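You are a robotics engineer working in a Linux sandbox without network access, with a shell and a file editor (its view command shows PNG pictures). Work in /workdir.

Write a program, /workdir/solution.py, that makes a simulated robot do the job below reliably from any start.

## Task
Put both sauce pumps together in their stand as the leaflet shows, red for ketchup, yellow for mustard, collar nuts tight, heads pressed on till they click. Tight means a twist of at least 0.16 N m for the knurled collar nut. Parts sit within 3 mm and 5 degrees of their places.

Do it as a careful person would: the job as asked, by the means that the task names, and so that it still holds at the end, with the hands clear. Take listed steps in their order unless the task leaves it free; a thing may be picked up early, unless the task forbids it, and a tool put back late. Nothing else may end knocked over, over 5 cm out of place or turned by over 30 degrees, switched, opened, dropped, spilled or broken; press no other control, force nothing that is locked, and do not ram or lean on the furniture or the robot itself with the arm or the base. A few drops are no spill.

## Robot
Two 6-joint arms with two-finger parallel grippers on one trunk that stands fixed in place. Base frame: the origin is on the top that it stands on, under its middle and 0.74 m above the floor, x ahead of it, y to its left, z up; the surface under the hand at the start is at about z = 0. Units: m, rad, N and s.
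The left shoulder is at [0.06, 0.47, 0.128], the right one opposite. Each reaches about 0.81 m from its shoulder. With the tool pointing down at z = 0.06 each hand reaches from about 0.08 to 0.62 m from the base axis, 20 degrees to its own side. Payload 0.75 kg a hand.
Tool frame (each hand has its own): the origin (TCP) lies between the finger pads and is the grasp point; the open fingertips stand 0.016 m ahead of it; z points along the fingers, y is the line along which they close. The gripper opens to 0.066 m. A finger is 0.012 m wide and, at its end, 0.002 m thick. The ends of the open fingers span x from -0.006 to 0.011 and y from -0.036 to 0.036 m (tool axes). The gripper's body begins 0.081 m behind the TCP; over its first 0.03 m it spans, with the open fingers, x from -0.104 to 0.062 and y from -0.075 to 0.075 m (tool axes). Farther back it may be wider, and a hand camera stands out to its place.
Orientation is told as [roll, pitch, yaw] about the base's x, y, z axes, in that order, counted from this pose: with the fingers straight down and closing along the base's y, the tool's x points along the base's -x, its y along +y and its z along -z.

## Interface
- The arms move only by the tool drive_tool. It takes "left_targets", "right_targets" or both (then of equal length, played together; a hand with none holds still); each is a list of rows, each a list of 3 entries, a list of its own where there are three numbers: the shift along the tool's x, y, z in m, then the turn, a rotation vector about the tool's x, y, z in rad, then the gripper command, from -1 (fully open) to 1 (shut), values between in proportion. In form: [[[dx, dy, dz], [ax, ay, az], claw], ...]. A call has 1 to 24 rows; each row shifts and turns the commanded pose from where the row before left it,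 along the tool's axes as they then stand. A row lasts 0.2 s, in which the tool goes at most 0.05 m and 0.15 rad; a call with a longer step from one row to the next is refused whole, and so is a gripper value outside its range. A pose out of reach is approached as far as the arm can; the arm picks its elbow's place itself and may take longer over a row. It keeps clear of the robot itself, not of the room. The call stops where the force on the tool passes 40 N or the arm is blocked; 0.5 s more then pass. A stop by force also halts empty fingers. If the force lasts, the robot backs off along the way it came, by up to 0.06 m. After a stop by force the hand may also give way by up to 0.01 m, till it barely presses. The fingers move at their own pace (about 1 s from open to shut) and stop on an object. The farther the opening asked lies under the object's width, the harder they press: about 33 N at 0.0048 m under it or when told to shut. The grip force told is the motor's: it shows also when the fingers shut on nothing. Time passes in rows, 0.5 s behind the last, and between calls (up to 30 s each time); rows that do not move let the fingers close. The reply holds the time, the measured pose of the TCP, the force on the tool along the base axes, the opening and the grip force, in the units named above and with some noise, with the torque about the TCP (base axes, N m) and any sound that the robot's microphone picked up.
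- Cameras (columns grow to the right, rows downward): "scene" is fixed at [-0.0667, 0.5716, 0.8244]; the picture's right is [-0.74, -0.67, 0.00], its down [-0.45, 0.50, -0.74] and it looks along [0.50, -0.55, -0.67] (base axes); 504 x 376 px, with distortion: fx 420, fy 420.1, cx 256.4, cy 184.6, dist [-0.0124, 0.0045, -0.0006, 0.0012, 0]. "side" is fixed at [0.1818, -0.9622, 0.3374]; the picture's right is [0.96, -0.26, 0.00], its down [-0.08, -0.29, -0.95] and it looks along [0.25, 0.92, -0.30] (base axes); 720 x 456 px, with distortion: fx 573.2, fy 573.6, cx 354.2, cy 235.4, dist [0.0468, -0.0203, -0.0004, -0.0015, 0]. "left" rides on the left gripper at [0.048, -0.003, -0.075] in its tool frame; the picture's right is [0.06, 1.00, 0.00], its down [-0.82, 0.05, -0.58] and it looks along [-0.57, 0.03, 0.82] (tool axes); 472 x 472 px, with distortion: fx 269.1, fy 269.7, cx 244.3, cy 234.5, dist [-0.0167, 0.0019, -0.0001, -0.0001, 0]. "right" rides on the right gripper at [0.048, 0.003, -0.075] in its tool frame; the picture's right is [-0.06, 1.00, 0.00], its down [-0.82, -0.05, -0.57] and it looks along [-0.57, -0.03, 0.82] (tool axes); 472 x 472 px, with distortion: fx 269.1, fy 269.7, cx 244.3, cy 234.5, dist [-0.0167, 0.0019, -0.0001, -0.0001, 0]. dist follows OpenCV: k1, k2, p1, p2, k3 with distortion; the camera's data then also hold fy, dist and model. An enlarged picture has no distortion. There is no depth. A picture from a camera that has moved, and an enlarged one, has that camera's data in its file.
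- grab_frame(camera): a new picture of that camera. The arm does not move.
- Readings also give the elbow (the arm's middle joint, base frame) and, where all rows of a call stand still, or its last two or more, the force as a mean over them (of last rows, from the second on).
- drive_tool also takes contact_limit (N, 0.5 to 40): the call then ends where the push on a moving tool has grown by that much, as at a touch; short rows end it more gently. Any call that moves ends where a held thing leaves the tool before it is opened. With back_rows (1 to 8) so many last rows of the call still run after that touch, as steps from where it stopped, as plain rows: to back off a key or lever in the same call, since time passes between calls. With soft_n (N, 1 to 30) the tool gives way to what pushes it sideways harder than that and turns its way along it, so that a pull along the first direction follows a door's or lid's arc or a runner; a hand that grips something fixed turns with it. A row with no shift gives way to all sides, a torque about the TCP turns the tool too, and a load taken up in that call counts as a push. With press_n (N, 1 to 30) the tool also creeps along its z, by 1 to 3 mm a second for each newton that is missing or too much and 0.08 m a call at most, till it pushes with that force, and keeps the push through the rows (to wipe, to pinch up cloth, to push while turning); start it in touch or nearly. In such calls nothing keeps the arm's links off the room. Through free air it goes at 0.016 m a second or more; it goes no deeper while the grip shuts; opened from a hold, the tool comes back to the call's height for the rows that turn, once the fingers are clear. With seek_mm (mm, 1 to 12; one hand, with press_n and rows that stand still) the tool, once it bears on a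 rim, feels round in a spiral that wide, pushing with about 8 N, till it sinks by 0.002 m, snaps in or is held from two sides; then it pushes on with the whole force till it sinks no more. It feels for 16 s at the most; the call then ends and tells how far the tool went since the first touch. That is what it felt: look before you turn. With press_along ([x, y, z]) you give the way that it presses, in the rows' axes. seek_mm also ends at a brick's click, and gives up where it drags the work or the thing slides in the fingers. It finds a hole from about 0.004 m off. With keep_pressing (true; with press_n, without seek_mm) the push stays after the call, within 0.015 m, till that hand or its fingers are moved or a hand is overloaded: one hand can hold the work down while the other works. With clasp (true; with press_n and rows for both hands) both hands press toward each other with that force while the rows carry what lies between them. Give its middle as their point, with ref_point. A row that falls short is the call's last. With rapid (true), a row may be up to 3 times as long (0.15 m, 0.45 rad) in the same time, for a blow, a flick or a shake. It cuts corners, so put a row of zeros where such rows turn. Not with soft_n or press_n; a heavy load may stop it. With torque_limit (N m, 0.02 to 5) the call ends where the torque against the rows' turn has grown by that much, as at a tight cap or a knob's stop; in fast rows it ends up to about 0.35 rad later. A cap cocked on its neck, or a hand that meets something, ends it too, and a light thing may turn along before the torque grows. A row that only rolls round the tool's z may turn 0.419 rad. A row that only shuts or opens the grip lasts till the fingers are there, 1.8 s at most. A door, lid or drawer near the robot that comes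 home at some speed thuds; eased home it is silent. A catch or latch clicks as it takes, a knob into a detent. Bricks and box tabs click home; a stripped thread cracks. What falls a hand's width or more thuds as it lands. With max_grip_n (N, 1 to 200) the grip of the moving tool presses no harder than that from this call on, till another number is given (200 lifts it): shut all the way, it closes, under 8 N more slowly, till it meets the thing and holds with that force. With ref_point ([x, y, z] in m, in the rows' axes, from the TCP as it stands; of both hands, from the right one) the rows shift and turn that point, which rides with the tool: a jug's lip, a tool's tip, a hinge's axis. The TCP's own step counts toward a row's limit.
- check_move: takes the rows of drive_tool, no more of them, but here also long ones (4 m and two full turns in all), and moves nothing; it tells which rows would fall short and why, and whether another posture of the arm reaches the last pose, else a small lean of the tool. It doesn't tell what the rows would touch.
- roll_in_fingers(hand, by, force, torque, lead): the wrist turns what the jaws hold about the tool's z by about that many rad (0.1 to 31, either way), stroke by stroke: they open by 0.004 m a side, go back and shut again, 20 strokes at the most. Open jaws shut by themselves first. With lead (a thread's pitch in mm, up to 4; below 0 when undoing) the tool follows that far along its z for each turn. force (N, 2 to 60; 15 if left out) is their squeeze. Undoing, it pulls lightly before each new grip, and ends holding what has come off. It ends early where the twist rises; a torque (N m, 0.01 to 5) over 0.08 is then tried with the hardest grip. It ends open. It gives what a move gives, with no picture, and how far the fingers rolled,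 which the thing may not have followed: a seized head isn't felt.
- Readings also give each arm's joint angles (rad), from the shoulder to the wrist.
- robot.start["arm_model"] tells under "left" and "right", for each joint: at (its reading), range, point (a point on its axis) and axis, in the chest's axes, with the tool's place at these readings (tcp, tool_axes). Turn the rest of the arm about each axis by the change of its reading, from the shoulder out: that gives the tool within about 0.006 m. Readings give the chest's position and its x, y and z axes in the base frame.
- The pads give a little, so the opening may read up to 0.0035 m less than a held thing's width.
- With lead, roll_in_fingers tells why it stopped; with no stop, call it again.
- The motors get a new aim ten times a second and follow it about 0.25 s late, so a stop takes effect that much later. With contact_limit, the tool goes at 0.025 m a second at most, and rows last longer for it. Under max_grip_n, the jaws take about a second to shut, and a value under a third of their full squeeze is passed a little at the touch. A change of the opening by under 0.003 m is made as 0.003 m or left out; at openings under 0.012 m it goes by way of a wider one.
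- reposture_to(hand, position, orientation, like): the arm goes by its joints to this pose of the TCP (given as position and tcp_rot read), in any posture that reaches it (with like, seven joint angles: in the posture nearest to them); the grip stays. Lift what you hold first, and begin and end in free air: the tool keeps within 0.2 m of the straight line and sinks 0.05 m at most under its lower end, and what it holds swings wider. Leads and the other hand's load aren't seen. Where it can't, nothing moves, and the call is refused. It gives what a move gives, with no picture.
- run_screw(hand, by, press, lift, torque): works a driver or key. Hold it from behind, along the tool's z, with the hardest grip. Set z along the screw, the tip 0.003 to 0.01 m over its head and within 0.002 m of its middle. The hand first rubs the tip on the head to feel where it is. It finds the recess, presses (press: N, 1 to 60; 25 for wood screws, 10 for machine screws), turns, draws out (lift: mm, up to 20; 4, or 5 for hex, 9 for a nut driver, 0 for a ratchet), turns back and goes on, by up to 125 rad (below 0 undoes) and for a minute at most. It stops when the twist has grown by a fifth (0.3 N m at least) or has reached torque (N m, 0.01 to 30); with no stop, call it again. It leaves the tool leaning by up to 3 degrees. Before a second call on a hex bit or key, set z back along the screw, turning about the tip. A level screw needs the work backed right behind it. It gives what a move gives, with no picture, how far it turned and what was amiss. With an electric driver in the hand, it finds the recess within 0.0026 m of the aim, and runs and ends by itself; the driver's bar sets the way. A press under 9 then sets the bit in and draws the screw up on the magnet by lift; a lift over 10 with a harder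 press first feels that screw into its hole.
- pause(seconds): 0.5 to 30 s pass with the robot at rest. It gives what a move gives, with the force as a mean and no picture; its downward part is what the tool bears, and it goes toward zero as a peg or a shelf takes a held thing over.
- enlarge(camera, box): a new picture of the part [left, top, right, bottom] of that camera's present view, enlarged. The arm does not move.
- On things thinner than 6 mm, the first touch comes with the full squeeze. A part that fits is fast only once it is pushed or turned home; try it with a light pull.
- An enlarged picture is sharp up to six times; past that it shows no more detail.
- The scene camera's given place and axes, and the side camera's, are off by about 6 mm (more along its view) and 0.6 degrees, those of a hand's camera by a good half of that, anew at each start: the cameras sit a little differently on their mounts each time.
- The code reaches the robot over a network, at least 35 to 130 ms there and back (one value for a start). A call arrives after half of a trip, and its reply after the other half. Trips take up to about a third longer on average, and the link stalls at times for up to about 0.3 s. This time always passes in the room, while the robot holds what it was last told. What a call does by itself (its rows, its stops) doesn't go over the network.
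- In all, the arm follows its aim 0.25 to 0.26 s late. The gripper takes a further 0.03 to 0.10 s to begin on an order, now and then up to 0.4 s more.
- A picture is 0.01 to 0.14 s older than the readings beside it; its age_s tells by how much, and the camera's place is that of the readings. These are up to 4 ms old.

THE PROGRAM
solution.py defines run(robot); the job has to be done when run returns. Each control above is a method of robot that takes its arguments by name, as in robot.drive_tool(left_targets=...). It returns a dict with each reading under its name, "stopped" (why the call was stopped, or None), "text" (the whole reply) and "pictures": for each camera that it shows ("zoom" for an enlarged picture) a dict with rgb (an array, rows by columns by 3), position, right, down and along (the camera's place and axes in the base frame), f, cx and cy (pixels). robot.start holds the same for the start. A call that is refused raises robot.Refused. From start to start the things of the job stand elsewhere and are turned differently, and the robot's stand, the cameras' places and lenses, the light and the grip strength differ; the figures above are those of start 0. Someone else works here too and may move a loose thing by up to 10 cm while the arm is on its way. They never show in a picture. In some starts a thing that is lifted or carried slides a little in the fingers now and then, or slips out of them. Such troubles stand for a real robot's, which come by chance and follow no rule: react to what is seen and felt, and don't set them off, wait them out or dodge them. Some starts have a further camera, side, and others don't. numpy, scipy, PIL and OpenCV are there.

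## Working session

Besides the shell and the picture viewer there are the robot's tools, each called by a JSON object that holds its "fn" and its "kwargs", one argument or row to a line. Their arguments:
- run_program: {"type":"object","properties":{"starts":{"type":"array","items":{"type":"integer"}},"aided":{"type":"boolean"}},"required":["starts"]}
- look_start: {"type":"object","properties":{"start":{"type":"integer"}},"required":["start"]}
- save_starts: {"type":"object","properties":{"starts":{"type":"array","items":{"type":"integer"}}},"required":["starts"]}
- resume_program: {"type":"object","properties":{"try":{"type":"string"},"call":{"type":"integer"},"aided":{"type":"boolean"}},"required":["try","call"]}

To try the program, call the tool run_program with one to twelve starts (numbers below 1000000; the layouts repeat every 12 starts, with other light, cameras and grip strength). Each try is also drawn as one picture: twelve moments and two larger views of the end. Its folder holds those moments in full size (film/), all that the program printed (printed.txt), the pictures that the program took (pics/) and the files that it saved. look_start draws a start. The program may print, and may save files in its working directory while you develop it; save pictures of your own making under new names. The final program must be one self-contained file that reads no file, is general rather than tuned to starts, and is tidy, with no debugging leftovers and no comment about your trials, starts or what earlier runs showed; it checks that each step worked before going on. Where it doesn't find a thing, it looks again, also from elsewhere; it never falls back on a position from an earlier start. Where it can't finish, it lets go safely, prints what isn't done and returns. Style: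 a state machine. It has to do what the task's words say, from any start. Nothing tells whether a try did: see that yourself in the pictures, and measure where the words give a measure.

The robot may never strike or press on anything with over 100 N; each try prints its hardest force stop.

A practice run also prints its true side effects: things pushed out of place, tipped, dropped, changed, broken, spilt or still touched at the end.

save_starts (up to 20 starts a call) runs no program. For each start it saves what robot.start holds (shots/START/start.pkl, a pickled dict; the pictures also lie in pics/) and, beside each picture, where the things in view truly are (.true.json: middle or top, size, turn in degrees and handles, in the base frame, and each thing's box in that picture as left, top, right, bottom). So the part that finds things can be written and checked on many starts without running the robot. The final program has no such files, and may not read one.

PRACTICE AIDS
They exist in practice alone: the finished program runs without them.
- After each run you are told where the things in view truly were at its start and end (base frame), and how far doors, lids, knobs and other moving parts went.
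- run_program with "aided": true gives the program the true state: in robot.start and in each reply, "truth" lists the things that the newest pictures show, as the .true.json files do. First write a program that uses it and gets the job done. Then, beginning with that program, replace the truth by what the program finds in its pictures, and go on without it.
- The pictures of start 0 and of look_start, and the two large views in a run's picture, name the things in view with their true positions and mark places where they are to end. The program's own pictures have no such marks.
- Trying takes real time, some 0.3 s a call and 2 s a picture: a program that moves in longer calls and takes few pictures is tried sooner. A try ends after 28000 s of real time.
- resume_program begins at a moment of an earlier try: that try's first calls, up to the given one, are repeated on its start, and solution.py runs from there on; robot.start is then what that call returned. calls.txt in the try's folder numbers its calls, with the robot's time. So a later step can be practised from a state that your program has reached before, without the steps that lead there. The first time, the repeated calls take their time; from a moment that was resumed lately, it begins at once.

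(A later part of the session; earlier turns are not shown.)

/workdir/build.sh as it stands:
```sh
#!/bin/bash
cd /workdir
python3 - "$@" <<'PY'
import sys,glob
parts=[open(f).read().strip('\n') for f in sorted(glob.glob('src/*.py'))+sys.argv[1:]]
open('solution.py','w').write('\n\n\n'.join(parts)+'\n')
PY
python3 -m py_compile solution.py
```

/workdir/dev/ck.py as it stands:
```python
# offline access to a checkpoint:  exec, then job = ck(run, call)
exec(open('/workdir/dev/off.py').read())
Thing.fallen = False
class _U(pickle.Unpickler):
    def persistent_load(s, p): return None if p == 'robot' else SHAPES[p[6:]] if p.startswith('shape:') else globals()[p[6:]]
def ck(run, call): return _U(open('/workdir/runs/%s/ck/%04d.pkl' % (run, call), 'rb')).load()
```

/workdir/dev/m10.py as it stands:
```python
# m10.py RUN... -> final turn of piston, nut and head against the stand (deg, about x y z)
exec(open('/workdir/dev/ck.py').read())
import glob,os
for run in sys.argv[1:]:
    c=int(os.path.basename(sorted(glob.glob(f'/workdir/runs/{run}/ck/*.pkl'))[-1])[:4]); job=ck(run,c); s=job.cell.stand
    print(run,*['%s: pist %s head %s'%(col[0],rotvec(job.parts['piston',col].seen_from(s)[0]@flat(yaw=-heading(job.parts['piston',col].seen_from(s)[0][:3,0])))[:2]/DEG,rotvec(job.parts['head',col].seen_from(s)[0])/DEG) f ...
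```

{"fn": "run_program", "kwargs": {
  "starts": [53,54,55,56,57,58],
  "aided": true
}}

```text
start 53: the program ran to its end; ended at 1471 s after 1187 calls; force stops 0; side effects: none; picture: runs/042_start53/film.png
truly, at the start (base frame, m): pump stand middle [0.326, -0.21, 0.021], turned -72.0 degrees; sauce jar middle [0.339, 0.009, 0.04], turned -92.0 degrees; jar lid middle [0.132, -0.052, 0.014], turned -86.0 degrees; pump barrel middle [0.427, 0.148, 0.057], turned -66.0 degrees; valve ball middle [0.482, 0.02, 0.022], turned -66.0 degrees; pump spring middle [0.447, 0.102, 0.033], turned -66.0 degrees; red piston middle [0.465, 0.06, 0.049], turned -66.0 degrees; sauce jar middle [0.366, -0.405, 0.04], turned -86.0 degrees; jar lid middle [0.164, -0.31, 0.014], turned -90.0 degrees; pump barrel middle [0.459, -0.518, 0.057], turned -95.0 degrees; valve ball middle [0.471, -0.378, 0.022], turned -95.0 degrees; pump spring middle [0.463, -0.468, 0.033], turned -95.0 degrees; yellow piston middle [0.467, -0.422, 0.049], turned -95.0 degrees; knurled collar nut middle [0.339, 0.104, 0.013], turned -96.0 degrees; red pump head middle [0.194, 0.046, 0.012], turned -113.0 degrees; knurled collar nut middle [0.365, -0.525, 0.013], turned -126.0 degrees
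truly, at the end (base frame, m): pump stand middle [0.326, -0.21, 0.021], turned -72.0 degrees; sauce jar middle [0.317, -0.154, 0.049], turned -73.0 degrees; jar lid middle [0.317, -0.154, 0.096], turned -74.0 degrees; pump barrel middle [0.317, -0.154, 0.071], turned -168.0 degrees; valve ball middle [0.317, -0.154, 0.029], turned 130.0 degrees; pump spring middle [0.317, -0.154, 0.051], turned -92.0 degrees; red piston middle [0.316, -0.154, 0.123], turned -76.0 degrees; sauce jar middle [0.353, -0.26, 0.049], turned -72.0 degrees; jar lid middle [0.354, -0.259, 0.096], turned -72.0 degrees; pump barrel middle [0.353, -0.259, 0.071], turned -74.0 degrees; valve ball middle [0.353, -0.259, 0.029], turned 106.0 degrees; pump spring middle [0.353, -0.259, 0.051], turned -18.0 degrees; yellow piston middle [0.354, -0.259, 0.123], turned -64.0 degrees; knurled collar nut middle [0.317, -0.154, 0.114], turned -120.0 degrees; red pump head middle [0.294, -0.161, 0.166], turned -72.0 degrees; knurled collar nut middle [0.354, -0.259, 0.114], turned -110.0 degrees
trouble: the red pump's head sits askew
both pumps are put together

start 54: the program ran to its end; ended at 1755 s after 1365 calls; force stops 0; side effects: none; picture: runs/042_start54/film.png
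truly, at the start (base frame, m): pump stand middle [0.271, -0.207, 0.021], turned -93.0 degrees; sauce jar middle [0.332, 0.027, 0.04], turned -85.0 degrees; jar lid middle [0.129, -0.099, 0.014], turned -99.0 degrees; pump barrel middle [0.456, 0.084, 0.057], turned -101.0 degrees; valve ball middle [0.43, -0.053, 0.022], turned -101.0 degrees; pump spring middle [0.447, 0.035, 0.033], turned -101.0 degrees; red piston middle [0.438, -0.01, 0.049], turned -101.0 degrees; sauce jar middle [0.334, -0.407, 0.04], turned -93.0 degrees; jar lid middle [0.225, -0.39, 0.014], turned -101.0 degrees; pump barrel middle [0.427, -0.4, 0.057], turned -87.0 degrees; valve ball middle [0.419, -0.26, 0.022], turned -87.0 degrees; pump spring middle [0.424, -0.35, 0.033], turned -87.0 degrees; yellow piston middle [0.421, -0.304, 0.049], turned -87.0 degrees; knurled collar nut middle [0.338, 0.131, 0.013], turned -79.0 degrees; red pump head middle [0.219, 0.095, 0.012], turned -93.0 degrees; knurled collar nut middle [0.433, -0.508, 0.013], turned -92.0 degrees
truly, at the end (base frame, m): pump stand middle [0.271, -0.207, 0.021], turned -93.0 degrees; sauce jar middle [0.284, -0.151, 0.049], turned -3.0 degrees; jar lid middle [0.284, -0.151, 0.096], turned -93.0 degrees; pump barrel middle [0.285, -0.151, 0.071], turned -66.0 degrees; valve ball middle [0.285, -0.151, 0.029], turned 84.0 degrees; pump spring middle [0.285, -0.151, 0.051], turned -103.0 degrees; red piston middle [0.285, -0.15, 0.123], turned -93.0 degrees; sauce jar middle [0.278, -0.263, 0.049], turned -93.0 degrees; jar lid middle [0.279, -0.262, 0.096], turned -93.0 degrees; pump barrel middle [0.279, -0.262, 0.071], turned -33.0 degrees; valve ball middle [0.279, -0.262, 0.029], turned -28.0 degrees;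 pump spring middle [0.28, -0.262, 0.051], turned -4.0 degrees; yellow piston middle [0.279, -0.262, 0.123], turned -61.0 degrees; knurled collar nut middle [0.284, -0.151, 0.114], turned -115.0 degrees; red pump head middle [0.263, -0.149, 0.167], turned -93.0 degrees; knurled collar nut middle [0.279, -0.262, 0.114], turned -47.0 degrees
trouble: the right arm was stopped: stopped in row 8 (right hand): the held thing left the tool; the commanded
trouble: the yellow pump's jar doesn't sit right
trouble: the red pump's lid is not where it was
trouble: the yellow pump's lid catches on its way in
trouble: the right arm was stopped: stopped in row 6 (right hand): the held thing left the tool; the commanded
trouble: the right arm was stopped: stopped in row 7 (right hand): the held thing left the tool; the commanded
both pumps are put together

start 55: the program ran to its end; ended at 1544 s after 1209 calls; force stops 0; side effects: none; picture: runs/042_start55/film.png
truly, at the start (base frame, m): pump stand middle [0.279, -0.183, 0.021], turned -85.0 degrees; sauce jar middle [0.35, -0.005, 0.04], turned -93.0 degrees; jar lid middle [0.133, -0.029, 0.014], turned -105.0 degrees; pump barrel middle [0.449, 0.073, 0.057], turned -97.0 degrees; valve ball middle [0.431, -0.065, 0.022], turned -97.0 degrees; pump spring middle [0.443, 0.024, 0.033], turned -97.0 degrees; red piston middle [0.437, -0.022, 0.049], turned -97.0 degrees; sauce jar middle [0.337, -0.391, 0.04], turned -56.0 degrees; jar lid middle [0.205, -0.387, 0.014], turned -54.0 degrees; pump barrel middle [0.458, -0.417, 0.057], turned -91.0 degrees; valve ball middle [0.461, -0.277, 0.022], turned -91.0 degrees; pump spring middle [0.459, -0.367, 0.033], turned -91.0 degrees; yellow piston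 middle [0.46, -0.321, 0.049], turned -91.0 degrees; knurled collar nut middle [0.326, 0.123, 0.013], turned -109.0 degrees; red pump head middle [0.11, 0.065, 0.012], turned -86.0 degrees; knurled collar nut middle [0.459, -0.518, 0.013], turned -74.0 degrees
truly, at the end (base frame, m): pump stand middle [0.279, -0.183, 0.021], turned -85.0 degrees; sauce jar middle [0.284, -0.126, 0.049], turned -85.0 degrees; jar lid middle [0.284, -0.126, 0.096], turned -83.0 degrees; pump barrel middle [0.284, -0.126, 0.071], turned -83.0 degrees; valve ball middle [0.284, -0.126, 0.029], turned -107.0 degrees; pump spring middle [0.283, -0.125, 0.051], turned -99.0 degrees; red piston middle [0.284, -0.126, 0.123], turned -84.0 degrees; sauce jar middle [0.293, -0.238, 0.049], turned -84.0 degrees; jar lid middle [0.293, -0.238, 0.096], turned 7.0 degrees; pump barrel middle [0.293, -0.238, 0.071], turned -54.0 degrees; valve ball middle [0.293, -0.238, 0.029], turned 7.0 degrees; pump spring middle [0.293, -0.238, 0.051], turned -128.0 degrees; yellow piston middle [0.294, -0.238, 0.123], turned -82.0 degrees; knurled collar nut middle [0.284, -0.126, 0.114], turned -149.0 degrees; red pump head middle [0.262, -0.128, 0.166], turned -85.0 degrees; knurled collar nut middle [0.293, -0.238, 0.114], turned -58.0 degrees
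trouble: the right arm was stopped: stopped in row 6 (right hand): the held thing left the tool; the commanded
trouble: the yellow pump's head is not where it was
trouble: the yellow pump's head sits askew
both pumps are put together

start 56: the program ran to its end; ended at 1787 s after 1234 calls; force stops 0; side effects: none; picture: runs/042_start56/film.png
truly, at the start (base frame, m): pump stand middle [0.399, -0.15, 0.021], turned -87.0 degrees; sauce jar middle [0.378, 0.024, 0.04], turned -86.0 degrees; jar lid middle [0.259, 0.036, 0.014], turned -100.0 degrees; pump barrel middle [0.464, 0.16, 0.057], turned -84.0 degrees; valve ball middle [0.478, 0.02, 0.022], turned -84.0 degrees; pump spring middle [0.469, 0.11, 0.033], turned -84.0 degrees; red piston middle [0.473, 0.064, 0.049], turned -84.0 degrees; sauce jar middle [0.365, -0.372, 0.04], turned -88.0 degrees; jar lid middle [0.241, -0.252, 0.014], turned -56.0 degrees; pump barrel middle [0.499, -0.443, 0.057], turned -81.0 degrees; valve ball middle [0.476, -0.305, 0.022], turned -81.0 degrees; pump spring middle [0.49, -0.394, 0.033], turned -81.0 degrees; yellow piston middle [0.483, -0.348, 0.049], turned -81.0 degrees; knurled collar nut middle [0.362, 0.143, 0.013], turned -91.0 degrees; red pump head middle [0.228, 0.179, 0.012], turned -115.0 degrees; knurled collar nut middle [0.378, -0.509, 0.013], turned -98.0 degrees
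truly, at the end (base frame, m): pump stand middle [0.399, -0.15, 0.021], turned -87.0 degrees; sauce jar middle [0.406, -0.093, 0.049], turned -88.0 degrees; jar lid middle [0.406, -0.094, 0.096], turned -89.0 degrees; pump barrel middle [0.406, -0.094, 0.071], turned -118.0 degrees; valve ball middle [0.406, -0.094, 0.029], turned 137.0 degrees; pump spring middle [0.405, -0.093, 0.051], turned -97.0 degrees; red piston middle [0.406, -0.093, 0.123], turned -89.0 degrees; sauce jar middle [0.411, -0.205, 0.049], turned -88.0 degrees; jar lid middle [0.412, -0.205, 0.096], turned -89.0 degrees; pump barrel middle [0.411, -0.204, 0.071], turned -59.0 degrees; valve ball middle [0.411, -0.204, 0.029], turned -84.0 degrees; pump spring middle [0.412, -0.205, 0.051], turned -9.0 degrees; yellow piston middle [0.411, -0.205, 0.123], turned -60.0 degrees; knurled collar nut middle [0.406, -0.094, 0.114], turned -143.0 degrees; red pump head middle [0.384, -0.094, 0.167], turned -88.0 degrees; knurled collar nut middle [0.412, -0.205, 0.114], turned -105.0 degrees
both pumps are put together

start 57: the program ran to its end; ended at 1670 s after 1260 calls; force stops 0; side effects: none; picture: runs/042_start57/film.png
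truly, at the start (base frame, m): pump stand middle [0.357, -0.211, 0.021], turned -112.0 degrees; sauce jar middle [0.364, 0.002, 0.04], turned -91.0 degrees; jar lid middle [0.16, -0.117, 0.014], turned -98.0 degrees; pump barrel middle [0.468, 0.158, 0.057], turned -95.0 degrees; valve ball middle [0.457, 0.019, 0.022], turned -95.0 degrees; pump spring middle [0.464, 0.109, 0.033], turned -95.0 degrees; red piston middle [0.461, 0.063, 0.049], turned -95.0 degrees; sauce jar middle [0.373, -0.407, 0.04], turned -94.0 degrees; jar lid middle [0.149, -0.267, 0.014], turned -120.0 degrees; pump barrel middle [0.465, -0.52, 0.057], turned -86.0 degrees; valve ball middle [0.456, -0.38, 0.022], turned -86.0 degrees; pump spring middle [0.462, -0.47, 0.033], turned -86.0 degrees; yellow piston middle [0.459, -0.424, 0.049], turned -86.0 degrees; knurled collar nut middle [0.37, 0.142, 0.013], turned -53.0 degrees; red pump head middle [0.224, 0.065, 0.012], turned -80.0 degrees; knurled collar nut middle [0.34, -0.492, 0.013], turned -76.0 degrees
truly, at the end (base frame, m): pump stand middle [0.357, -0.211, 0.021], turned -112.0 degrees; sauce jar middle [0.388, -0.163, 0.049], turned -22.0 degrees; jar lid middle [0.388, -0.163, 0.096], turned -111.0 degrees; pump barrel middle [0.388, -0.162, 0.071], turned 157.0 degrees; valve ball middle [0.388, -0.162, 0.029], turned 20.0 degrees; pump spring middle [0.388, -0.162, 0.051], turned -98.0 degrees; red piston middle [0.387, -0.163, 0.123], turned -83.0 degrees; sauce jar middle [0.345, -0.266, 0.049], turned -23.0 degrees; jar lid middle [0.345, -0.267, 0.096], turned -114.0 degrees; pump barrel middle [0.345, -0.267, 0.071], turned -24.0 degrees; valve ball middle [0.345, -0.267, 0.029], turned -87.0 degrees;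 pump spring middle [0.346, -0.266, 0.051], turned 10.0 degrees; yellow piston middle [0.345, -0.267, 0.123], turned -57.0 degrees; knurled collar nut middle [0.388, -0.163, 0.114], turned -108.0 degrees; red pump head middle [0.367, -0.154, 0.167], turned -112.0 degrees; knurled collar nut middle [0.345, -0.267, 0.114], turned -73.0 degrees
trouble: the left arm was stopped: stopped in row 6 (left hand): the held thing left the tool; the commanded p
both pumps are put together

start 58: the program ran to its end; ended at 1505 s after 1237 calls; force stops 0; side effects: none; picture: runs/042_start58/film.png
truly, at the start (base frame, m): pump stand middle [0.279, -0.186, 0.021], turned -76.0 degrees; sauce jar middle [0.37, 0.027, 0.04], turned -95.0 degrees; jar lid middle [0.153, 0.017, 0.014], turned -94.0 degrees; pump barrel middle [0.479, 0.054, 0.057], turned -94.0 degrees; valve ball middle [0.469, -0.086, 0.022], turned -94.0 degrees; pump spring middle [0.475, 0.004, 0.033], turned -94.0 degrees; red piston middle [0.472, -0.042, 0.049], turned -94.0 degrees; sauce jar middle [0.316, -0.377, 0.04], turned -82.0 degrees; jar lid middle [0.206, -0.41, 0.014], turned -75.0 degrees; pump barrel middle [0.511, -0.477, 0.057], turned -71.0 degrees; valve ball middle [0.464, -0.345, 0.022], turned -71.0 degrees; pump spring middle [0.494, -0.43, 0.033], turned -71.0 degrees; yellow piston middle [0.479, -0.386, 0.049], turned -71.0 degrees; knurled collar nut middle [0.336, 0.116, 0.013], turned -68.0 degrees; red pump head middle [0.247, 0.107, 0.012], turned -83.0 degrees; knurled collar nut middle [0.371, -0.488, 0.013], turned -108.0 degrees
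truly, at the end (base frame, m): pump stand middle [0.279, -0.186, 0.021], turned -76.0 degrees; sauce jar middle [0.275, -0.128, 0.049], turned -76.0 degrees; jar lid middle [0.276, -0.127, 0.096], turned -76.0 degrees; pump barrel middle [0.276, -0.127, 0.071], turned -77.0 degrees; valve ball middle [0.276, -0.127, 0.029], turned 96.0 degrees; pump spring middle [0.275, -0.126, 0.051], turned -114.0 degrees; red piston middle [0.276, -0.127, 0.123], turned -86.0 degrees; sauce jar middle [0.303, -0.237, 0.049], turned -76.0 degrees; jar lid middle [0.303, -0.237, 0.096], turned -76.0 degrees; pump barrel middle [0.303, -0.237, 0.071], turned -15.0 degrees; valve ball middle [0.303, -0.237, 0.029], turned 84.0 degrees; pump spring middle [0.303, -0.238, 0.051], turned 48.0 degrees; yellow piston middle [0.303, -0.237, 0.123], turned -45.0 degrees; knurled collar nut middle [0.276, -0.127, 0.114], turned -58.0 degrees; red pump head middle [0.254, -0.132, 0.166], turned -76.0 degrees; knurled collar nut middle [0.303, -0.237, 0.114], turned -55.0 degrees
trouble: the red pump's head sits askew
both pumps are put together
```

```bash
cd /workdir; python3 dev/m10.py 042_start53 042_start54 042_start55 042_start56 042_start57 042_start58; for s in 53 55 58; do echo == $s; grep -E "STATE (push_on|press|let_go).*head|PRINT|TRUTH.*head|RESULT.*head" runs/042_start$s/log.txt | cut -c1-220; done; echo == 54; grep -E "PRINT" runs/042_start54/log.txt | cut -c1-150
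```

```text
042_start53 r: pist [ 2.  -0.4] head [ 1.9  0.6 -0.9] y: pist [ 0.4 -0.4] head [-0.3  1.5 -0.4]
042_start54 r: pist [0.1 0. ] head [-1.5 -0.5 -0. ] y: pist [0.3 0.1] head [ 0.1 -1.3 -0.1]
042_start55 r: pist [0.8 0.1] head [-1.7  0.5 -0.1] y: pist [0.2 0.3] head [-1.3 -1.1  0.4]
042_start56 r: pist [ 0.4 -0.5] head [-1.   0.4 -2.5] y: pist [ 0.8 -0.1] head [-0.9  1.8 -0.2]
042_start57 r: pist [ 0.3 -0.2] head [ 1.2  2.1 -0.1] y: pist [0.2 0.2] head [ 0.3 -2.6  0.6]
042_start58 r: pist [ 0.9 -0.1] head [-0.2  0.1 -0.3] y: pist [0.3 0. ] head [-0.8  0.6  0. ]
== 53
STATE push_on c1081 t1368 real2346 cpu232 the red pump's head 
STATE let_go c1094 t1380 real2395 cpu232 the red pump's head h3 inhand [ 0.5  0.3 -3.3 -1.4  2.1 -0.8] lean 1.1 miss [ -0.4  -0.5 -15.6] tilt 2
  RESULT the red pump's head [-0.1 -0.2 76. ] lean 1.9
  TRUTH red pump head [ 294. -161.  166.] yaw -72.0 tilt 3 | mine [ 320.6 -153.9  155.1] yaw -72.6 lean 2.7 stand [-72.0]
STATE press c1099 t1385 real2401 cpu233 the red pump's head 
  RESULT the red pump's head [-0.1 -0.2 76. ] lean 1.9
  TRUTH red pump head [ 294. -161.  166.] yaw -72.0 tilt 3 | mine [ 320.6 -153.9  155.1] yaw -72.6 lean 2.7 stand [-72.0]
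PRINT trouble: the red pump's head sits askew
STATE push_on c1112 t1400 real2414 cpu234 the red pump's head 
STATE let_go c1116 t1401 real2421 cpu235 the red pump's head h3 inhand [-0.1  0.1 -0.7 -0.   2.5 -0.5] lean 0.3 miss [ -0.3  -0.4 -15.8] tilt 3
  RESULT the red pump's head [-0.  -0.5 75.7] lean 0.9
  TRUTH red pump head [ 294. -161.  166.] yaw -72.0 tilt 3 | mine [ 320.6 -154.   154.9] yaw -72.3 lean 1.6 stand [-72.0]
STATE press c1121 t1405 real2426 cpu235 the red pump's head 
  RESULT the red pump's head [-0.  -0.5 75.7] lean 0.9
  TRUTH red pump head [ 294. -161.  166.] yaw -72.0 tilt 3 | mine [ 320.6 -154.   154.9] yaw -72.3 lean 1.6 stand [-72.0]
STATE push_on c1163 t1443 real2502 cpu242 the yellow pump's head 
STATE let_go c1181 t1462 real2573 cpu243 the yellow pump's head h3 inhand [-1.   0.2 -0.2 -0.7  2.6 -0.9] lean 1.5 miss [ -0.9  -0.2 -15.8] tilt 1
  RESULT the yellow pump's head [-0.3 -0.3 75.5] lean 2.0
STATE press c1186 t1466 real2579 cpu244 the yellow pump's head 
  RESULT the yellow pump's head [-0.3 -0.3 75.5] lean 2.0
PRINT both pumps are put together
== 55
PRINT trouble: the right arm was stopped: stopped in row 6 (right hand): the held thing left the tool; the commanded pose is now the measured one
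STATE push_on c1053 t1386 real2279 cpu240 the red pump's head 
STATE let_go c1065 t1397 real2328 cpu240 the red pump's head h3 inhand [-0.7  0.1 -3.2 -0.8  3.  -4.3] lean 1.3 miss [ -0.2  -1.  -15.3] tilt 2
  RESULT the red pump's head [ 0.3 -0.3 75.5] lean 2.5
  TRUTH red pump head [ 262. -128.  166.] yaw -85.0 tilt 1 | mine [ 282.1 -126.6  154.6] yaw -85.2 lean 2.1 stand [-85.0]
STATE press c1070 t1402 real2334 cpu241 the red pump's head 
  RESULT the red pump's head [ 0.3 -0.3 75.5] lean 2.5
  TRUTH red pump head [ 262. -128.  166.] yaw -85.0 tilt 1 | mine [ 282.1 -126.6  154.6] yaw -85.2 lean 2.1 stand [-85.0]
PRINT trouble: the yellow pump's head is not where it was
STATE push_on c1133 t1462 real2426 cpu250 the yellow pump's head 
STATE let_go c1155 t1482 real2508 cpu252 the yellow pump's head h3 inhand [-2.1 -0.  -8.9  0.3  0.6 -0.2] lean 1.4 miss [ -1.5  -1.4 -11.3] tilt 1
  RESULT the yellow pump's head [ 0.3 -0.5 80. ] lean 2.9
STATE press c1160 t1486 real2514 cpu253 the yellow pump's head 
  RESULT the yellow pump's head [ 0.1 -0.6 75.9] lean 3.7
PRINT trouble: the yellow pump's head sits askew
STATE push_on c1196 t1530 real2583 cpu256 the yellow pump's head 
STATE let_go c1203 t1535 real2604 cpu256 the yellow pump's head h3 inhand [-0.5  0.1 -2.  -0.6  0.2 -0.3] lean 0.5 miss [  1.    0.5 -15.7] tilt 10
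  RESULT the yellow pump's head [ 0.3 -0.4 75.6] lean 2.0
STATE press c1208 t1538 real2609 cpu257 the yellow pump's head 
  RESULT the yellow pump's head [ 0.3 -0.4 75.6] lean 2.0
PRINT both pumps are put together
== 58
STATE push_on c1105 t1373 real2345 cpu230 the red pump's head 
STATE let_go c1122 t1390 real2405 cpu231 the red pump's head h3 inhand [-0.5  0.2 -2.9 -1.4  2.   0.1] lean 1.6 miss [ -0.4  -0.4 -10.6] tilt 21
  RESULT the red pump's head [ 0.  -0.1 80.5] lean 1.0
  TRUTH red pump head [ 255. -132.  171.] yaw -76.0 tilt 1 | mine [ 274.4 -126.6  159.4] yaw -76.5 lean 1.1 stand [-76.0]
STATE press c1127 t1394 real2412 cpu231 the red pump's head 
  RESULT the red pump's head [-0.3 -0.  75.9] lean 3.1
  TRUTH red pump head [ 254. -132.  166.] yaw -76.0 tilt 2 | mine [ 273.9 -126.7  154.9] yaw -75.7 lean 3.2 stand [-76.0]
PRINT trouble: the red pump's head sits askew
STATE push_on c1164 t1435 real2480 cpu234 the red pump's head 
STATE let_go c1169 t1438 real2494 cpu235 the red pump's head h3 inhand [ 1.3  0.1 -0.9 -1.5  3.9 -1.7] lean 0.6 miss [ -0.    0.  -15.2] tilt 4
  RESULT the red pump's head [-0.7 -0.1 75.8] lean 1.1
  TRUTH red pump head [ 254. -132.  166.] yaw -76.0 tilt 2 | mine [ 273.5 -127.1  154.9] yaw -76.3 lean 0.6 stand [-76.0]
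STATE press c1174 t1442 real2500 cpu235 the red pump's head 
  RESULT the red pump's head [-0.7 -0.1 75.8] lean 1.1
  TRUTH red pump head [ 254. -132.  166.] yaw -76.0 tilt 2 | mine [ 273.5 -127.1  154.9] yaw -76.3 lean 0.6 stand [-76.0]
STATE push_on c1214 t1477 real2571 cpu241 the yellow pump's head 
STATE let_go c1231 t1495 real2638 cpu242 the yellow pump's head h3 inhand [-0.6 -0.1 -0.8  0.3  2.8 -1.1] lean 0.4 miss [  0.1   0.2 -15.3] tilt 2
  RESULT the yellow pump's head [-0.4 -0.6 75.6] lean 1.2
STATE press c1236 t1499 real2645 cpu243 the yellow pump's head 
  RESULT the yellow pump's head [-0.4 -0.6 75.6] lean 1.2
PRINT both pumps are put together
== 54
PRINT trouble: the right arm was stopped: stopped in row 8 (right hand): the held thing left the tool; the commanded pose is now the measured one
PRINT trouble: the yellow pump's jar doesn't sit right
PRINT trouble: the red pump's lid is not where it was
PRINT trouble: the yellow pump's lid catches on its way in
PRINT trouble: the right arm was stopped: stopped in row 6 (right hand): the held thing left the tool; the commanded pose is now the measured one
PRINT trouble: the right arm was stopped: stopped in row 7 (right hand): the held thing left the tool; the commanded pose is now the measured one
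PRINT both pumps are put together
```

View /workdir/runs/042_start54/film.png

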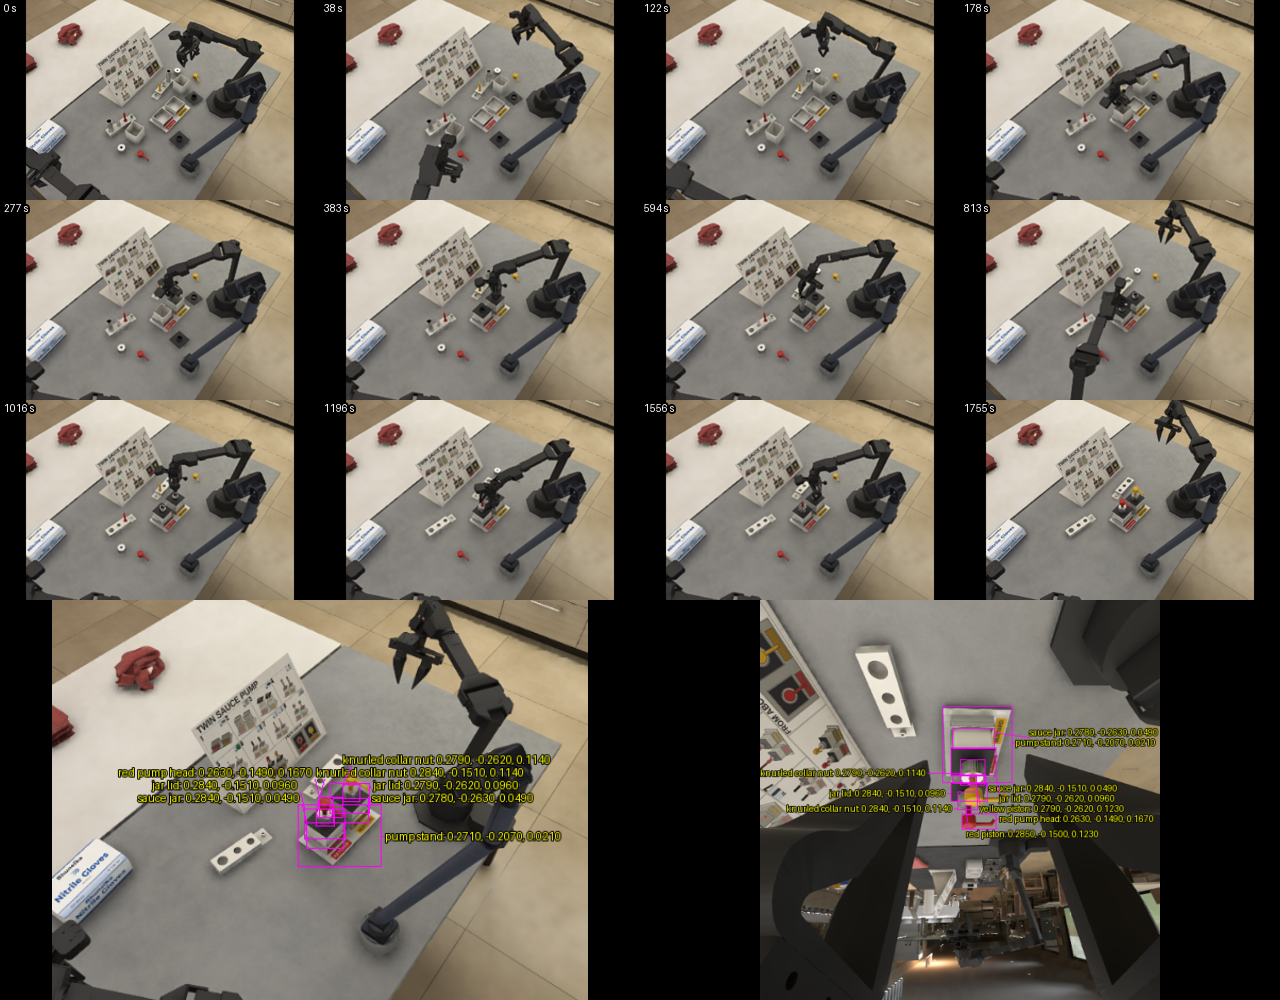

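```bash
cd /workdir && ./build.sh && cp solution.py bak/sol_042_tidy.py && wc -c src/* && cat src/00* src/10* src/20* src/30*
```

```text
  1011 src/00_head.py
  2252 src/10_geometry.py
  3910 src/20_kinematics.py
 12416 src/30_shapes.py
  5173 src/40_atlas.py
  9969 src/50_vision.py
 11098 src/60_arm.py
  7078 src/70_eyes.py
 14237 src/75_finder.py
 17540 src/80_planner.py
  7559 src/85_cell.py
 25475 src/90_job.py
117718 total
"""Twin sauce pump: puts both pumps together in their stand, in the leaflet's order.

The hand cameras find each part by fitting a model of its edges.  A Kalman filter joins these
fits into one map of the parts and learns on the way how far each arm truly lies from its
readings.  A state machine (class Job) picks, carries, sets in and checks one part after another.
Lengths are in m and angles in rad unless a name says otherwise.
"""
import contextlib
import functools
import itertools
import math
from typing import NamedTuple

import cv2
import numpy as np
from scipy.spatial.transform import Rotation

MM = 0.001
DEG = math.pi / 180
X, Y, Z = np.eye(3)


class Trouble(Exception):
    """A step did not work; the text tells what was found."""


class NoWay(Trouble):
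    """An arm can't get there; it has not moved."""


class Lost(Trouble):
    """A thing is not where the map has it."""

    def __init__(self, thing):
        super().__init__(f"{thing} is not where it was")
        self.thing = thing
# ---------------------------------------------------------------- rigid motions (4 x 4 matrices)

def first(entries):
    return entries[0]


def norm(v):
    return float(np.linalg.norm(v))


def unit(v):
    return np.asarray(v, float) / max(norm(v), 1e-12)


def wrap(angle, period=2 * math.pi):
    return (angle + period / 2) % period - period / 2


def skew(v):
    return np.array([[0, -v[2], v[1]], [v[2], 0, -v[0]], [-v[1], v[0], 0]])


def rot(vector):
    return cv2.Rodrigues(np.asarray(vector, float))[0]


def rotvec(matrix):
    return Rotation.from_matrix(matrix[:3, :3]).as_rotvec()


def pose(point=(0, 0, 0), axes=np.eye(3)):
    out = np.eye(4)
    out[:3, :3], out[:3, 3] = axes, point
    return out


def flat(x=0.0, y=0.0, z=0.0, yaw=0.0):
    return pose((x, y, z), rot(Z * yaw))


def inv(frame):
    return pose(-frame[:3, :3].T @ frame[:3, 3], frame[:3, :3].T)


def apply(frame, points):
    return np.asarray(points) @ frame[:3, :3].T + frame[:3, 3]


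def nudge(frame, step):
    """The frame shifted by step[:3] and turned about its own origin by step[3:], in outer axes."""
    return pose(frame[:3, 3] + step[:3], rot(step[3:]) @ frame[:3, :3])


def between(start, end):
    """The step that nudges start onto end."""
    return np.r_[end[:3, 3] - start[:3, 3], rotvec(end[:3, :3] @ start[:3, :3].T)]


def shifted(frame, shift):
    return pose(frame[:3, 3] + shift, frame[:3, :3])


def lever(offset):
    """Turns a step of a frame into the step of a point fixed to it at this offset."""
    out = np.eye(6)
    out[:3, 3:] = -skew(offset)
    return out


def both(axes):
    return np.kron(np.eye(2), axes[:3, :3])


def spread(*sigmas):
    return np.diag(np.square(sigmas))


def heading(vector):
    return math.atan2(vector[1], vector[0])


def lean(frame):
    """How far the frame's z is from straight up."""
    return math.acos(min(1.0, frame[2, 2]))


def pointing(direction):
    """Axes whose z runs this way."""
    return rot(unit(np.cross(Z, direction)) * math.acos(unit(direction)[2]))


DOWN = np.diag([-1.0, 1.0, -1.0])


def tool_axes(azimuth, tilt=0.0):
    """Fingers down, leaning by tilt toward azimuth; the camera looks that way too."""
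    return rot(Z * azimuth) @ rot(-Y * tilt) @ DOWN
# ---------------------------------------------------------------- one arm's joints

class Chain:
    """Six joints: waist, shoulder, elbow and a wrist whose three axes meet in one point."""

    def __init__(self, model, chest):
        self.used = [i for i, axis in enumerate(model["axis"]) if any(axis)]
        self.limits = np.array(model["range"])[self.used]
        self.axes = np.array([unit(model["axis"][i]) for i in self.used])
        self.points = np.array(model["point"])[self.used] + chest
        self.tool = pose(np.add(model["tcp"], chest), Rotation.from_matrix(np.transpose(model["tool_axes"])).as_matrix())
        axes, self.points, self.tool = self.links(-np.array(model["at"])[self.used])
        self.axes = np.round(axes)
        self.signs = self.axes.sum(1)
        self.shoulder, elbow, self.wrist = self.points[[1, 2, 4]]
        self.upper, self.fore = elbow - self.shoulder, self.wrist - elbow
        self.span = norm(self.upper) + norm(self.fore)

    def links(self, joints):
        """Every joint's axis and place, and the tool's pose."""
        frame, axes, points = np.eye(4), [], []
        for axis, point, angle in zip(self.axes, self.points, joints):
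            axes.append(frame[:3, :3] @ axis)
            points.append(apply(frame, point))
            turn = rot(axis * angle)
            frame = frame @ pose(point - turn @ point, turn)
        return np.array(axes), np.array(points), frame @ self.tool

    def forward(self, joints):
        return self.links(joints)[2]

    def inverse(self, goal):
        """Joints for a tool pose with the elbow up and the wrist unflipped; None if out of reach."""
        motion = goal @ inv(self.tool)
        to_wrist = apply(motion, self.wrist) - self.shoulder
        a, b, c = norm(self.upper), norm(self.fore), norm(to_wrist)
        if not abs(a - b) + 0.05 < c < a + b - 0.002:
            return None
        waist = heading(to_wrist)
        rise = math.atan2(to_wrist[2], math.hypot(*to_wrist[:2]))
        upper = rise + math.acos((a * a + c * c - b * b) / (2 * a * c))
        fore = rise - math.acos((b * b + c * c - a * a) / (2 * b * c))
        shoulder = math.atan2(self.upper[2], self.upper[0]) - upper
        elbow = math.atan2(self.fore[2], self.fore[0]) - fore - shoulder
        hand = (rot(Z * waist) @ rot(Y * (shoulder + elbow))).T @ motion[:3, :3]
        along = int(np.argmax(abs(self.axes[3])))
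        angles = Rotation.from_matrix(hand).as_euler("XYX" if along == 0 else "ZYZ")
        return np.r_[waist, shoulder, elbow, angles] * self.signs

    def slope(self, joints):
        """The tool's step for each joint's turn."""
        axes, points, tool = self.links(joints)
        return np.r_[np.cross(axes, tool[:3, 3] - points).T, axes.T]

    def loads(self, joints):
        """About the torque (N m) that the arm's weight puts on each joint."""
        axes, points, tool = self.links(joints)
        masses = [(0.8, (points[1] + points[2]) / 2, 2), (0.7, (points[2] + points[4]) / 2, 3),
                  (0.9, apply(tool, (0, 0, -0.11)), 6)]
        loads = np.zeros(6)
        for mass, centre, carriers in masses:
            arms = centre - points[:carriers]
            loads[:carriers] += 9.81 * mass * (axes[:carriers, 1] * arms[:, 0] - axes[:carriers, 0] * arms[:, 1])
        return loads

    def stretch(self, joints):
        """The wrist's distance from the shoulder, as a share of the most."""
        return norm(self.upper + rot(self.axes[2] * joints[2]) @ self.fore) / self.span

    def allows(self, joints, spare):
        """Whether the joints are clear of their ends and neither elbow nor wrist is nearly straight, with so much to spare."""
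        inside = (joints > self.limits[:, 0] + 0.08 * spare).all() and (joints < self.limits[:, 1] - 0.08 * spare).all()
        return inside and self.stretch(joints) < 1 - 0.015 * spare and joints[4] > 0.25 * spare
# ---------------------------------------------------------------- the parts' shapes (given in mm)

def steps(low, high, pitch):
    return np.linspace(low, high, max(2, int(math.ceil((high - low) / pitch)) + 1))


def grid(*ranges):
    return np.array(list(itertools.product(*ranges)), float)


def circle(count):
    angles = np.linspace(0, 2 * math.pi, count, endpoint=False)
    return np.c_[np.cos(angles), np.sin(angles), np.zeros(count)]


class Shape:
    """Edges and coloured spots to match in pictures, and solids that hide things and must not be touched."""

    def __init__(self, turns=1):
        """turns: in how many ways round its axis it is the same."""
        self.turns = turns
        self.points, self.tangents, self.cloud = np.zeros((3, 0, 3))
        self.tubes, self.balls, self.boxes, self.drums, self.spots = [], [], [], [], []

    def paint(self, colour, points):
        """Marks points of this colour; None stands for the pump's own."""
        self.spots += [(np.multiply(point, MM), colour) for point in points]

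    def curve(self, points, tangents):
        self.points = np.r_[self.points, np.asarray(points) * MM]
        self.tangents = np.r_[self.tangents, np.broadcast_to(tangents, np.shape(points))]

    def line(self, start, end, count):
        way = np.subtract(end, start)
        self.curve(start + (np.arange(count)[:, None] + 0.5) / count * way, unit(way))

    def rectangle(self, xs, ys, z, pitch, corner=0.0):
        for y in ys:
            self.line((xs[0] + corner, y, z), (xs[1] - corner, y, z), round((xs[1] - xs[0]) / pitch))
        for x in xs:
            self.line((x, ys[0] + corner, z), (x, ys[1] - corner, z), round((ys[1] - ys[0]) / pitch))

    def square(self, half, z, pitch, corner=0.0):
        self.rectangle((-half, half), (-half, half), z, pitch, corner)

    def ring(self, radius, z, count):
        self.curve(circle(count) * radius + Z * z, np.cross(Z, circle(count)))

    def tube(self, start, end, radius, count):
        self.tubes.append((np.multiply(start, MM), np.multiply(end, MM), radius * MM, count))

    def box(self, xs, ys, zs):
        self.boxes.append(np.sort([xs, ys, zs]).T * MM)
        xs, ys, zs = (steps(low, high, 8 * MM) for low, high in self.boxes[-1].T)
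        self.cloud = np.r_[self.cloud, grid(xs, ys, zs[-1:]), grid(xs[[0, -1]], ys[[0, -1]], zs[:-1])]

    def drum(self, radius, low, high):
        self.drums.append(np.multiply((radius, low, high), MM))
        rings = [circle(8 + int(radius / 1.5)) * radius + Z * z for z in steps(low, high, 10)]
        self.cloud = np.r_[self.cloud, np.concatenate(rings + [[Z * high]]) * MM]

    def bounds(self):
        """Boxes round all the solids."""
        return np.array(self.boxes + [[(-r, -r, low), (r, r, high)] for r, low, high in self.drums])

    def middle(self):
        return Z * (self.cloud[:, 2].min() + self.cloud[:, 2].max()) / 2

    def stance(self, tilt):
        """Its pose on the table when it is tipped by this rotation vector."""
        axes = rot(tilt)
        return pose((*(-axes @ self.middle())[:2], -(self.cloud @ axes[2]).min()), axes)

    def edges(self, eye):
        """Points and tangents of all edges, with the outlines of round parts as seen from eye."""
        points, tangents = [self.points], [self.tangents]
        for start, end, radius, count in self.tubes:
            axis = unit(end - start)
            sight = eye - start - axis * ((eye - start) @ axis)
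            near = min(radius / norm(sight), 0.999)
            side = np.cross(axis, unit(sight)) * math.sqrt(1 - near * near)
            middle = start + (np.arange(count)[:, None] + 0.5) / count * (end - start) + radius * near * unit(sight)
            points += [middle + radius * side, middle - radius * side]
            tangents.append(np.tile(axis, (2 * count, 1)))
        for centre, radius, count in self.balls:
            sight, near = unit(eye - centre), radius / norm(eye - centre)
            across = unit(np.cross(sight, (0.6, 0.8, 0)))
            spokes = circle(count)[:, :2] @ [across, np.cross(sight, across)]
            points.append(centre + radius * (near * sight + math.sqrt(1 - near * near) * spokes))
            tangents.append(np.cross(sight, spokes))
        return np.concatenate(points), np.concatenate(tangents)

    def hides(self, points, eye, skin=0.4 * MM):
        """Which of the points lie behind a solid, seen from eye."""
        ray = eye - points
        ray = np.where(abs(ray) < 1e-9, 1e-9, ray)
        hidden = np.zeros(len(points), bool)
        for low, high in self.boxes:
            a, b = (low + skin - points) / ray, (high - skin - points) / ray
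            hidden |= np.maximum(np.minimum(a, b).max(1), 0) < np.minimum(np.maximum(a, b).min(1), 1)
        for radius, low, high in self.drums:
            square, mixed = (ray[:, :2] ** 2).sum(1), (ray[:, :2] * points[:, :2]).sum(1)
            root = np.sqrt(np.maximum(mixed ** 2 - square * ((points[:, :2] ** 2).sum(1) - (radius - skin) ** 2), 0))
            a, b = (low + skin - points[:, 2]) / ray[:, 2], (high - skin - points[:, 2]) / ray[:, 2]
            enter = np.maximum.reduce([(-mixed - root) / square, np.minimum(a, b), 0 * a])
            leave = np.minimum.reduce([(-mixed + root) / square, np.maximum(a, b), 1 + 0 * a])
            hidden |= enter < leave
        return hidden


BAY_X = {"red": -56.1, "yellow": 56.1}
BAY_Y, BAY_FLOOR = 9.1, 8.5


def stand_shape():
    shape = Shape()
    shape.rectangle((-111.8, 111.8), (-65, 65), BAY_FLOOR, 7)
    shape.box((-111.8, 111.8), (-65, 65), (0, BAY_FLOOR))
    for colour, x in BAY_X.items():
        shape.paint(colour, grid((x - 28, x, x + 28), (-56, -45), [BAY_FLOOR]))
        for half in (38.5, 42.3):
            shape.rectangle((x - half, x + half), (BAY_Y - half, BAY_Y + half), 40.8, 7)
        shape.rectangle((x - 37, x + 37), (-61.5, -39.6), BAY_FLOOR, 5)
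        front = BAY_Y - 42.3
        shape.line((x - 37.1, front, 13.2), (x + 37.1, front, 13.2), 12)
        for side in (-1, 1):
            shape.line((x + side * 37.1, front, 13.2), (x + side * 37.1, front, 40.2), 5)
            shape.box((x + side * 38.5, x + side * 42.3), (BAY_Y - 42.3, BAY_Y + 42.3), (0, 41))
            shape.box((x - 42.3, x + 42.3), (BAY_Y + side * 38.5, BAY_Y + side * 42.3), (0, 41))
    return shape


def rack_shape():
    shape = Shape()
    shape.rectangle((-91.7, 50.4), (-24, 24), 19.5, 4)
    shape.line((90.4, -24, 5), (90.4, 24, 5), 12)
    for y in (-24, 24):
        shape.line((50.4, y, 5), (90.4, y, 5), 10)
        shape.line((-91.7, y, 0), (90.4, y, 0), 24)
    shape.box((-91.7, 50.4), (-24, 24), (0, 19.5))
    shape.box((50.4, 90.4), (-24, 24), (0, 5))
    return shape


def jar_shape():
    shape = Shape(turns=4)
    shape.square(37.5, 79.4, 4, corner=6)
    shape.square(34.7, 79.4, 4, corner=6)
    shape.square(37.5, 0.5, 5, corner=6)
    for x, y in grid((-32.5, 32.5), (-32.5, 32.5)):
        shape.tube((x, y, 4), (x, y, 76), 5, 12)
    for side in (-1, 1):
        shape.box((side * 34.5, side * 37.5), (-34, 34), (0, 80))
        shape.box((-34, 34), (side * 34.5, side * 37.5), (0, 80))
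    shape.box((-35.5, 35.5), (-35.5, 35.5), (0, 76))
    return shape


def lid_shape():
    shape = Shape(turns=4)
    shape.square(40, 10.6, 3.5)
    shape.square(40, 7, 7)
    shape.ring(17.2, 27, 30)
    shape.ring(15.3, 27, 30)
    shape.tube((0, 0, 13), (0, 0, 25), 18, 4)
    shape.paint("dark", grid((-30, 30), (-30, 30), [10.6]))
    shape.box((-40, 40), (-40, 40), (7, 10.6))
    shape.box((-33, 33), (-33, 33), (0, 7))
    shape.drum(17.5, 7, 27)
    return shape


def barrel_shape():
    shape = Shape(turns=12)
    shape.tube((0, 0, 3), (0, 0, 88), 14, 24)
    shape.ring(14, 0.5, 24)
    shape.ring(17.5, 90, 16)
    shape.ring(17.5, 93, 30)
    shape.tube((0, 0, 95), (0, 0, 103), 14, 3)
    shape.ring(14, 104, 30)
    shape.ring(11.9, 104, 30)
    shape.ring(10.9, 102.7, 30)
    shape.paint("streaked", grid([0], [0], range(8, 100, 15)))
    shape.drum(14, 0, 103)
    shape.drum(17.5, 90, 93)
    return shape


def ball_shape():
    shape = Shape(turns=24)
    shape.balls.append((np.zeros(3), 7 * MM, 36))
    shape.paint("green", [(0, 0, 6)])
    shape.drum(6, -7, 6)
    return shape


def spring_shape():
    shape = Shape(turns=24)
    shape.tube((0, 0, 2), (0, 0, 54), 9.75, 20)
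    shape.ring(9.75, 55, 30)
    shape.ring(9.75, 1, 30)
    shape.paint("streaked", grid([0], [0], range(4, 56, 8)))
    shape.drum(9.75, 0, 56)
    return shape


def piston_shape():
    shape = Shape(turns=12)
    shape.tube((0, 0, 20), (0, 0, 73), 5.85, 24)
    shape.tube((0, 0, 77), (0, 0, 86), 4.7, 5)
    shape.ring(3.7, 88, 16)
    shape.ring(5.85, 75, 16)
    shape.ring(10.3, 14.3, 32)
    shape.ring(10.1, 0.7, 32)
    shape.tube((0, 0, 2), (0, 0, 13), 10.3, 6)
    shape.paint(None, grid([0], [0], range(3, 88, 14)))
    shape.drum(10.3, 0.5, 14.3)
    shape.drum(5.85, 14.3, 75)
    shape.drum(4.7, 75, 87)
    return shape


def nut_shape():
    shape = Shape(turns=24)
    shape.ring(20, 26, 48)
    shape.ring(6.7, 26, 36)
    shape.ring(22.6, 0, 30)
    shape.ring(20, 0, 72)
    shape.tube((0, 0, 3), (0, 0, 20), 22.9, 6)
    shape.drum(23, 0, 22)
    shape.drum(20, 22, 26)
    return shape


def head_shape():
    shape = Shape()
    shape.ring(15.6, 21.2, 36)
    shape.ring(16, 0, 36)
    shape.tube((0, 0, 2), (0, 0, 19), 16, 6)
    shape.tube((0, -19, 16.2), (0, -48, 14.7), 3.9, 18)
    shape.paint(None, [*(circle(4) * 9 + Z * 23), *grid([0], (-24, -33, -42, -50), [19])])
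    shape.drum(15.8, 0, 21)
    shape.drum(11.5, 21, 23.6)
    shape.box((-3, 3), (-49, -16), (12.6, 18.4))
    shape.box((-3, 3), (-59, -49), (5, 17))
    return shape


def leaflet_shape():
    shape, board = Shape(), pose(axes=rot(X * 60 * DEG))
    shape.rectangle((-212, 212), (7.6, 308), 0, 9)
    for up in (103.5, 190.6, 278):
        shape.line((-203, up, 0), (203, up, 0), 36)
    for x in (-101.4, 0, 101.4):
        shape.line((x, 103.5, 0), (x, 278, 0), 16)
    shape.points, shape.tangents = apply(board, shape.points), apply(board, shape.tangents)
    shape.paint("red", apply(board, [(95, 58, 0), (95, 27, 0), (-60, 30, 0), (-42, 86, 0), (-178, 220, 0)]))
    shape.paint("yellow", apply(board, [(155, 58, 0), (155, 27, 0), (-8, 28, 0), (-6, 82, 0), (-137, 212, 0)]))
    shape.paint("streaked", apply(board, grid((-150, 150), (140, 230), [0])))
    shape.box((-212, 212), (0, 170), (0, 4))
    shape.boxes += [np.array([(-212, 0.58 * z + 13, z), (212, 0.58 * z + 28, z + 20)]) * MM for z in range(6, 250, 20)]
    shape.cloud = np.r_[shape.cloud[::5], apply(board, grid(steps(-216, 216, 14), steps(0, 312, 14), [4]) * MM)]
    return shape


SHAPES = {"stand": stand_shape(), "rack": rack_shape(), "jar": jar_shape(), "lid": lid_shape(),
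          "barrel": barrel_shape(), "ball": ball_shape(), "spring": spring_shape(),
          "piston": piston_shape(), "nut": nut_shape(), "head": head_shape(), "leaflet": leaflet_shape()}

FINGER_TIP = 16 * MM
FINGER_SLABS = [((8, 16), (-5, 9.5), 5.5), ((0, 8), (-8, 11), 9), ((-14, 0), (-13, 14), 15),
                ((-34, -14), (-22, 20), 26), ((-81, -34), (-34, 27), 28)]
HAND_BOXES = [((-31, 31), (-81, 81), (-116, -76)), ((34, 70), (-24, 24), (-104, -66)),
              ((-126, -31), (-31, 31), (-151, -80)), ((-45, 45), (-45, 45), (-235, -110))]


def finger_shape(opening):
    """Both fingers in the tool's frame."""
    shape, half = Shape(), opening / MM / 2
    for side in (-1, 1):
        inner, outer = np.array([-2.18, side * half, 16]), np.array([7.76, side * (half + 1.83), 16])
        shape.line(inner, (7.76, side * half, 16), 10)
        shape.line(inner, inner + np.array([-0.359, side * 0.1, -1]) * 45, 24)
        shape.line(outer, outer + np.array([0.205, side * 0.42, -1]) * 26, 16)
    return shape


def limb(start, end, radius):
    """A round solid between two points of the room, and its pose."""
    shape = Shape()
    shape.drums.append((radius, 0.0, norm(end - start)))
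    return shape, pose(start, pointing(end - start))


def hand_boxes(opening):
    """Boxes round the fingers, the gripper's body and its cameras, in the tool's frame."""
    half = opening / MM / 2
    fingers = [(xs, (side * half, side * (half + thick)), zs) for zs, xs, thick in FINGER_SLABS for side in (-1, 1)]
    return np.sort(fingers + HAND_BOXES).transpose(0, 2, 1) * MM
```

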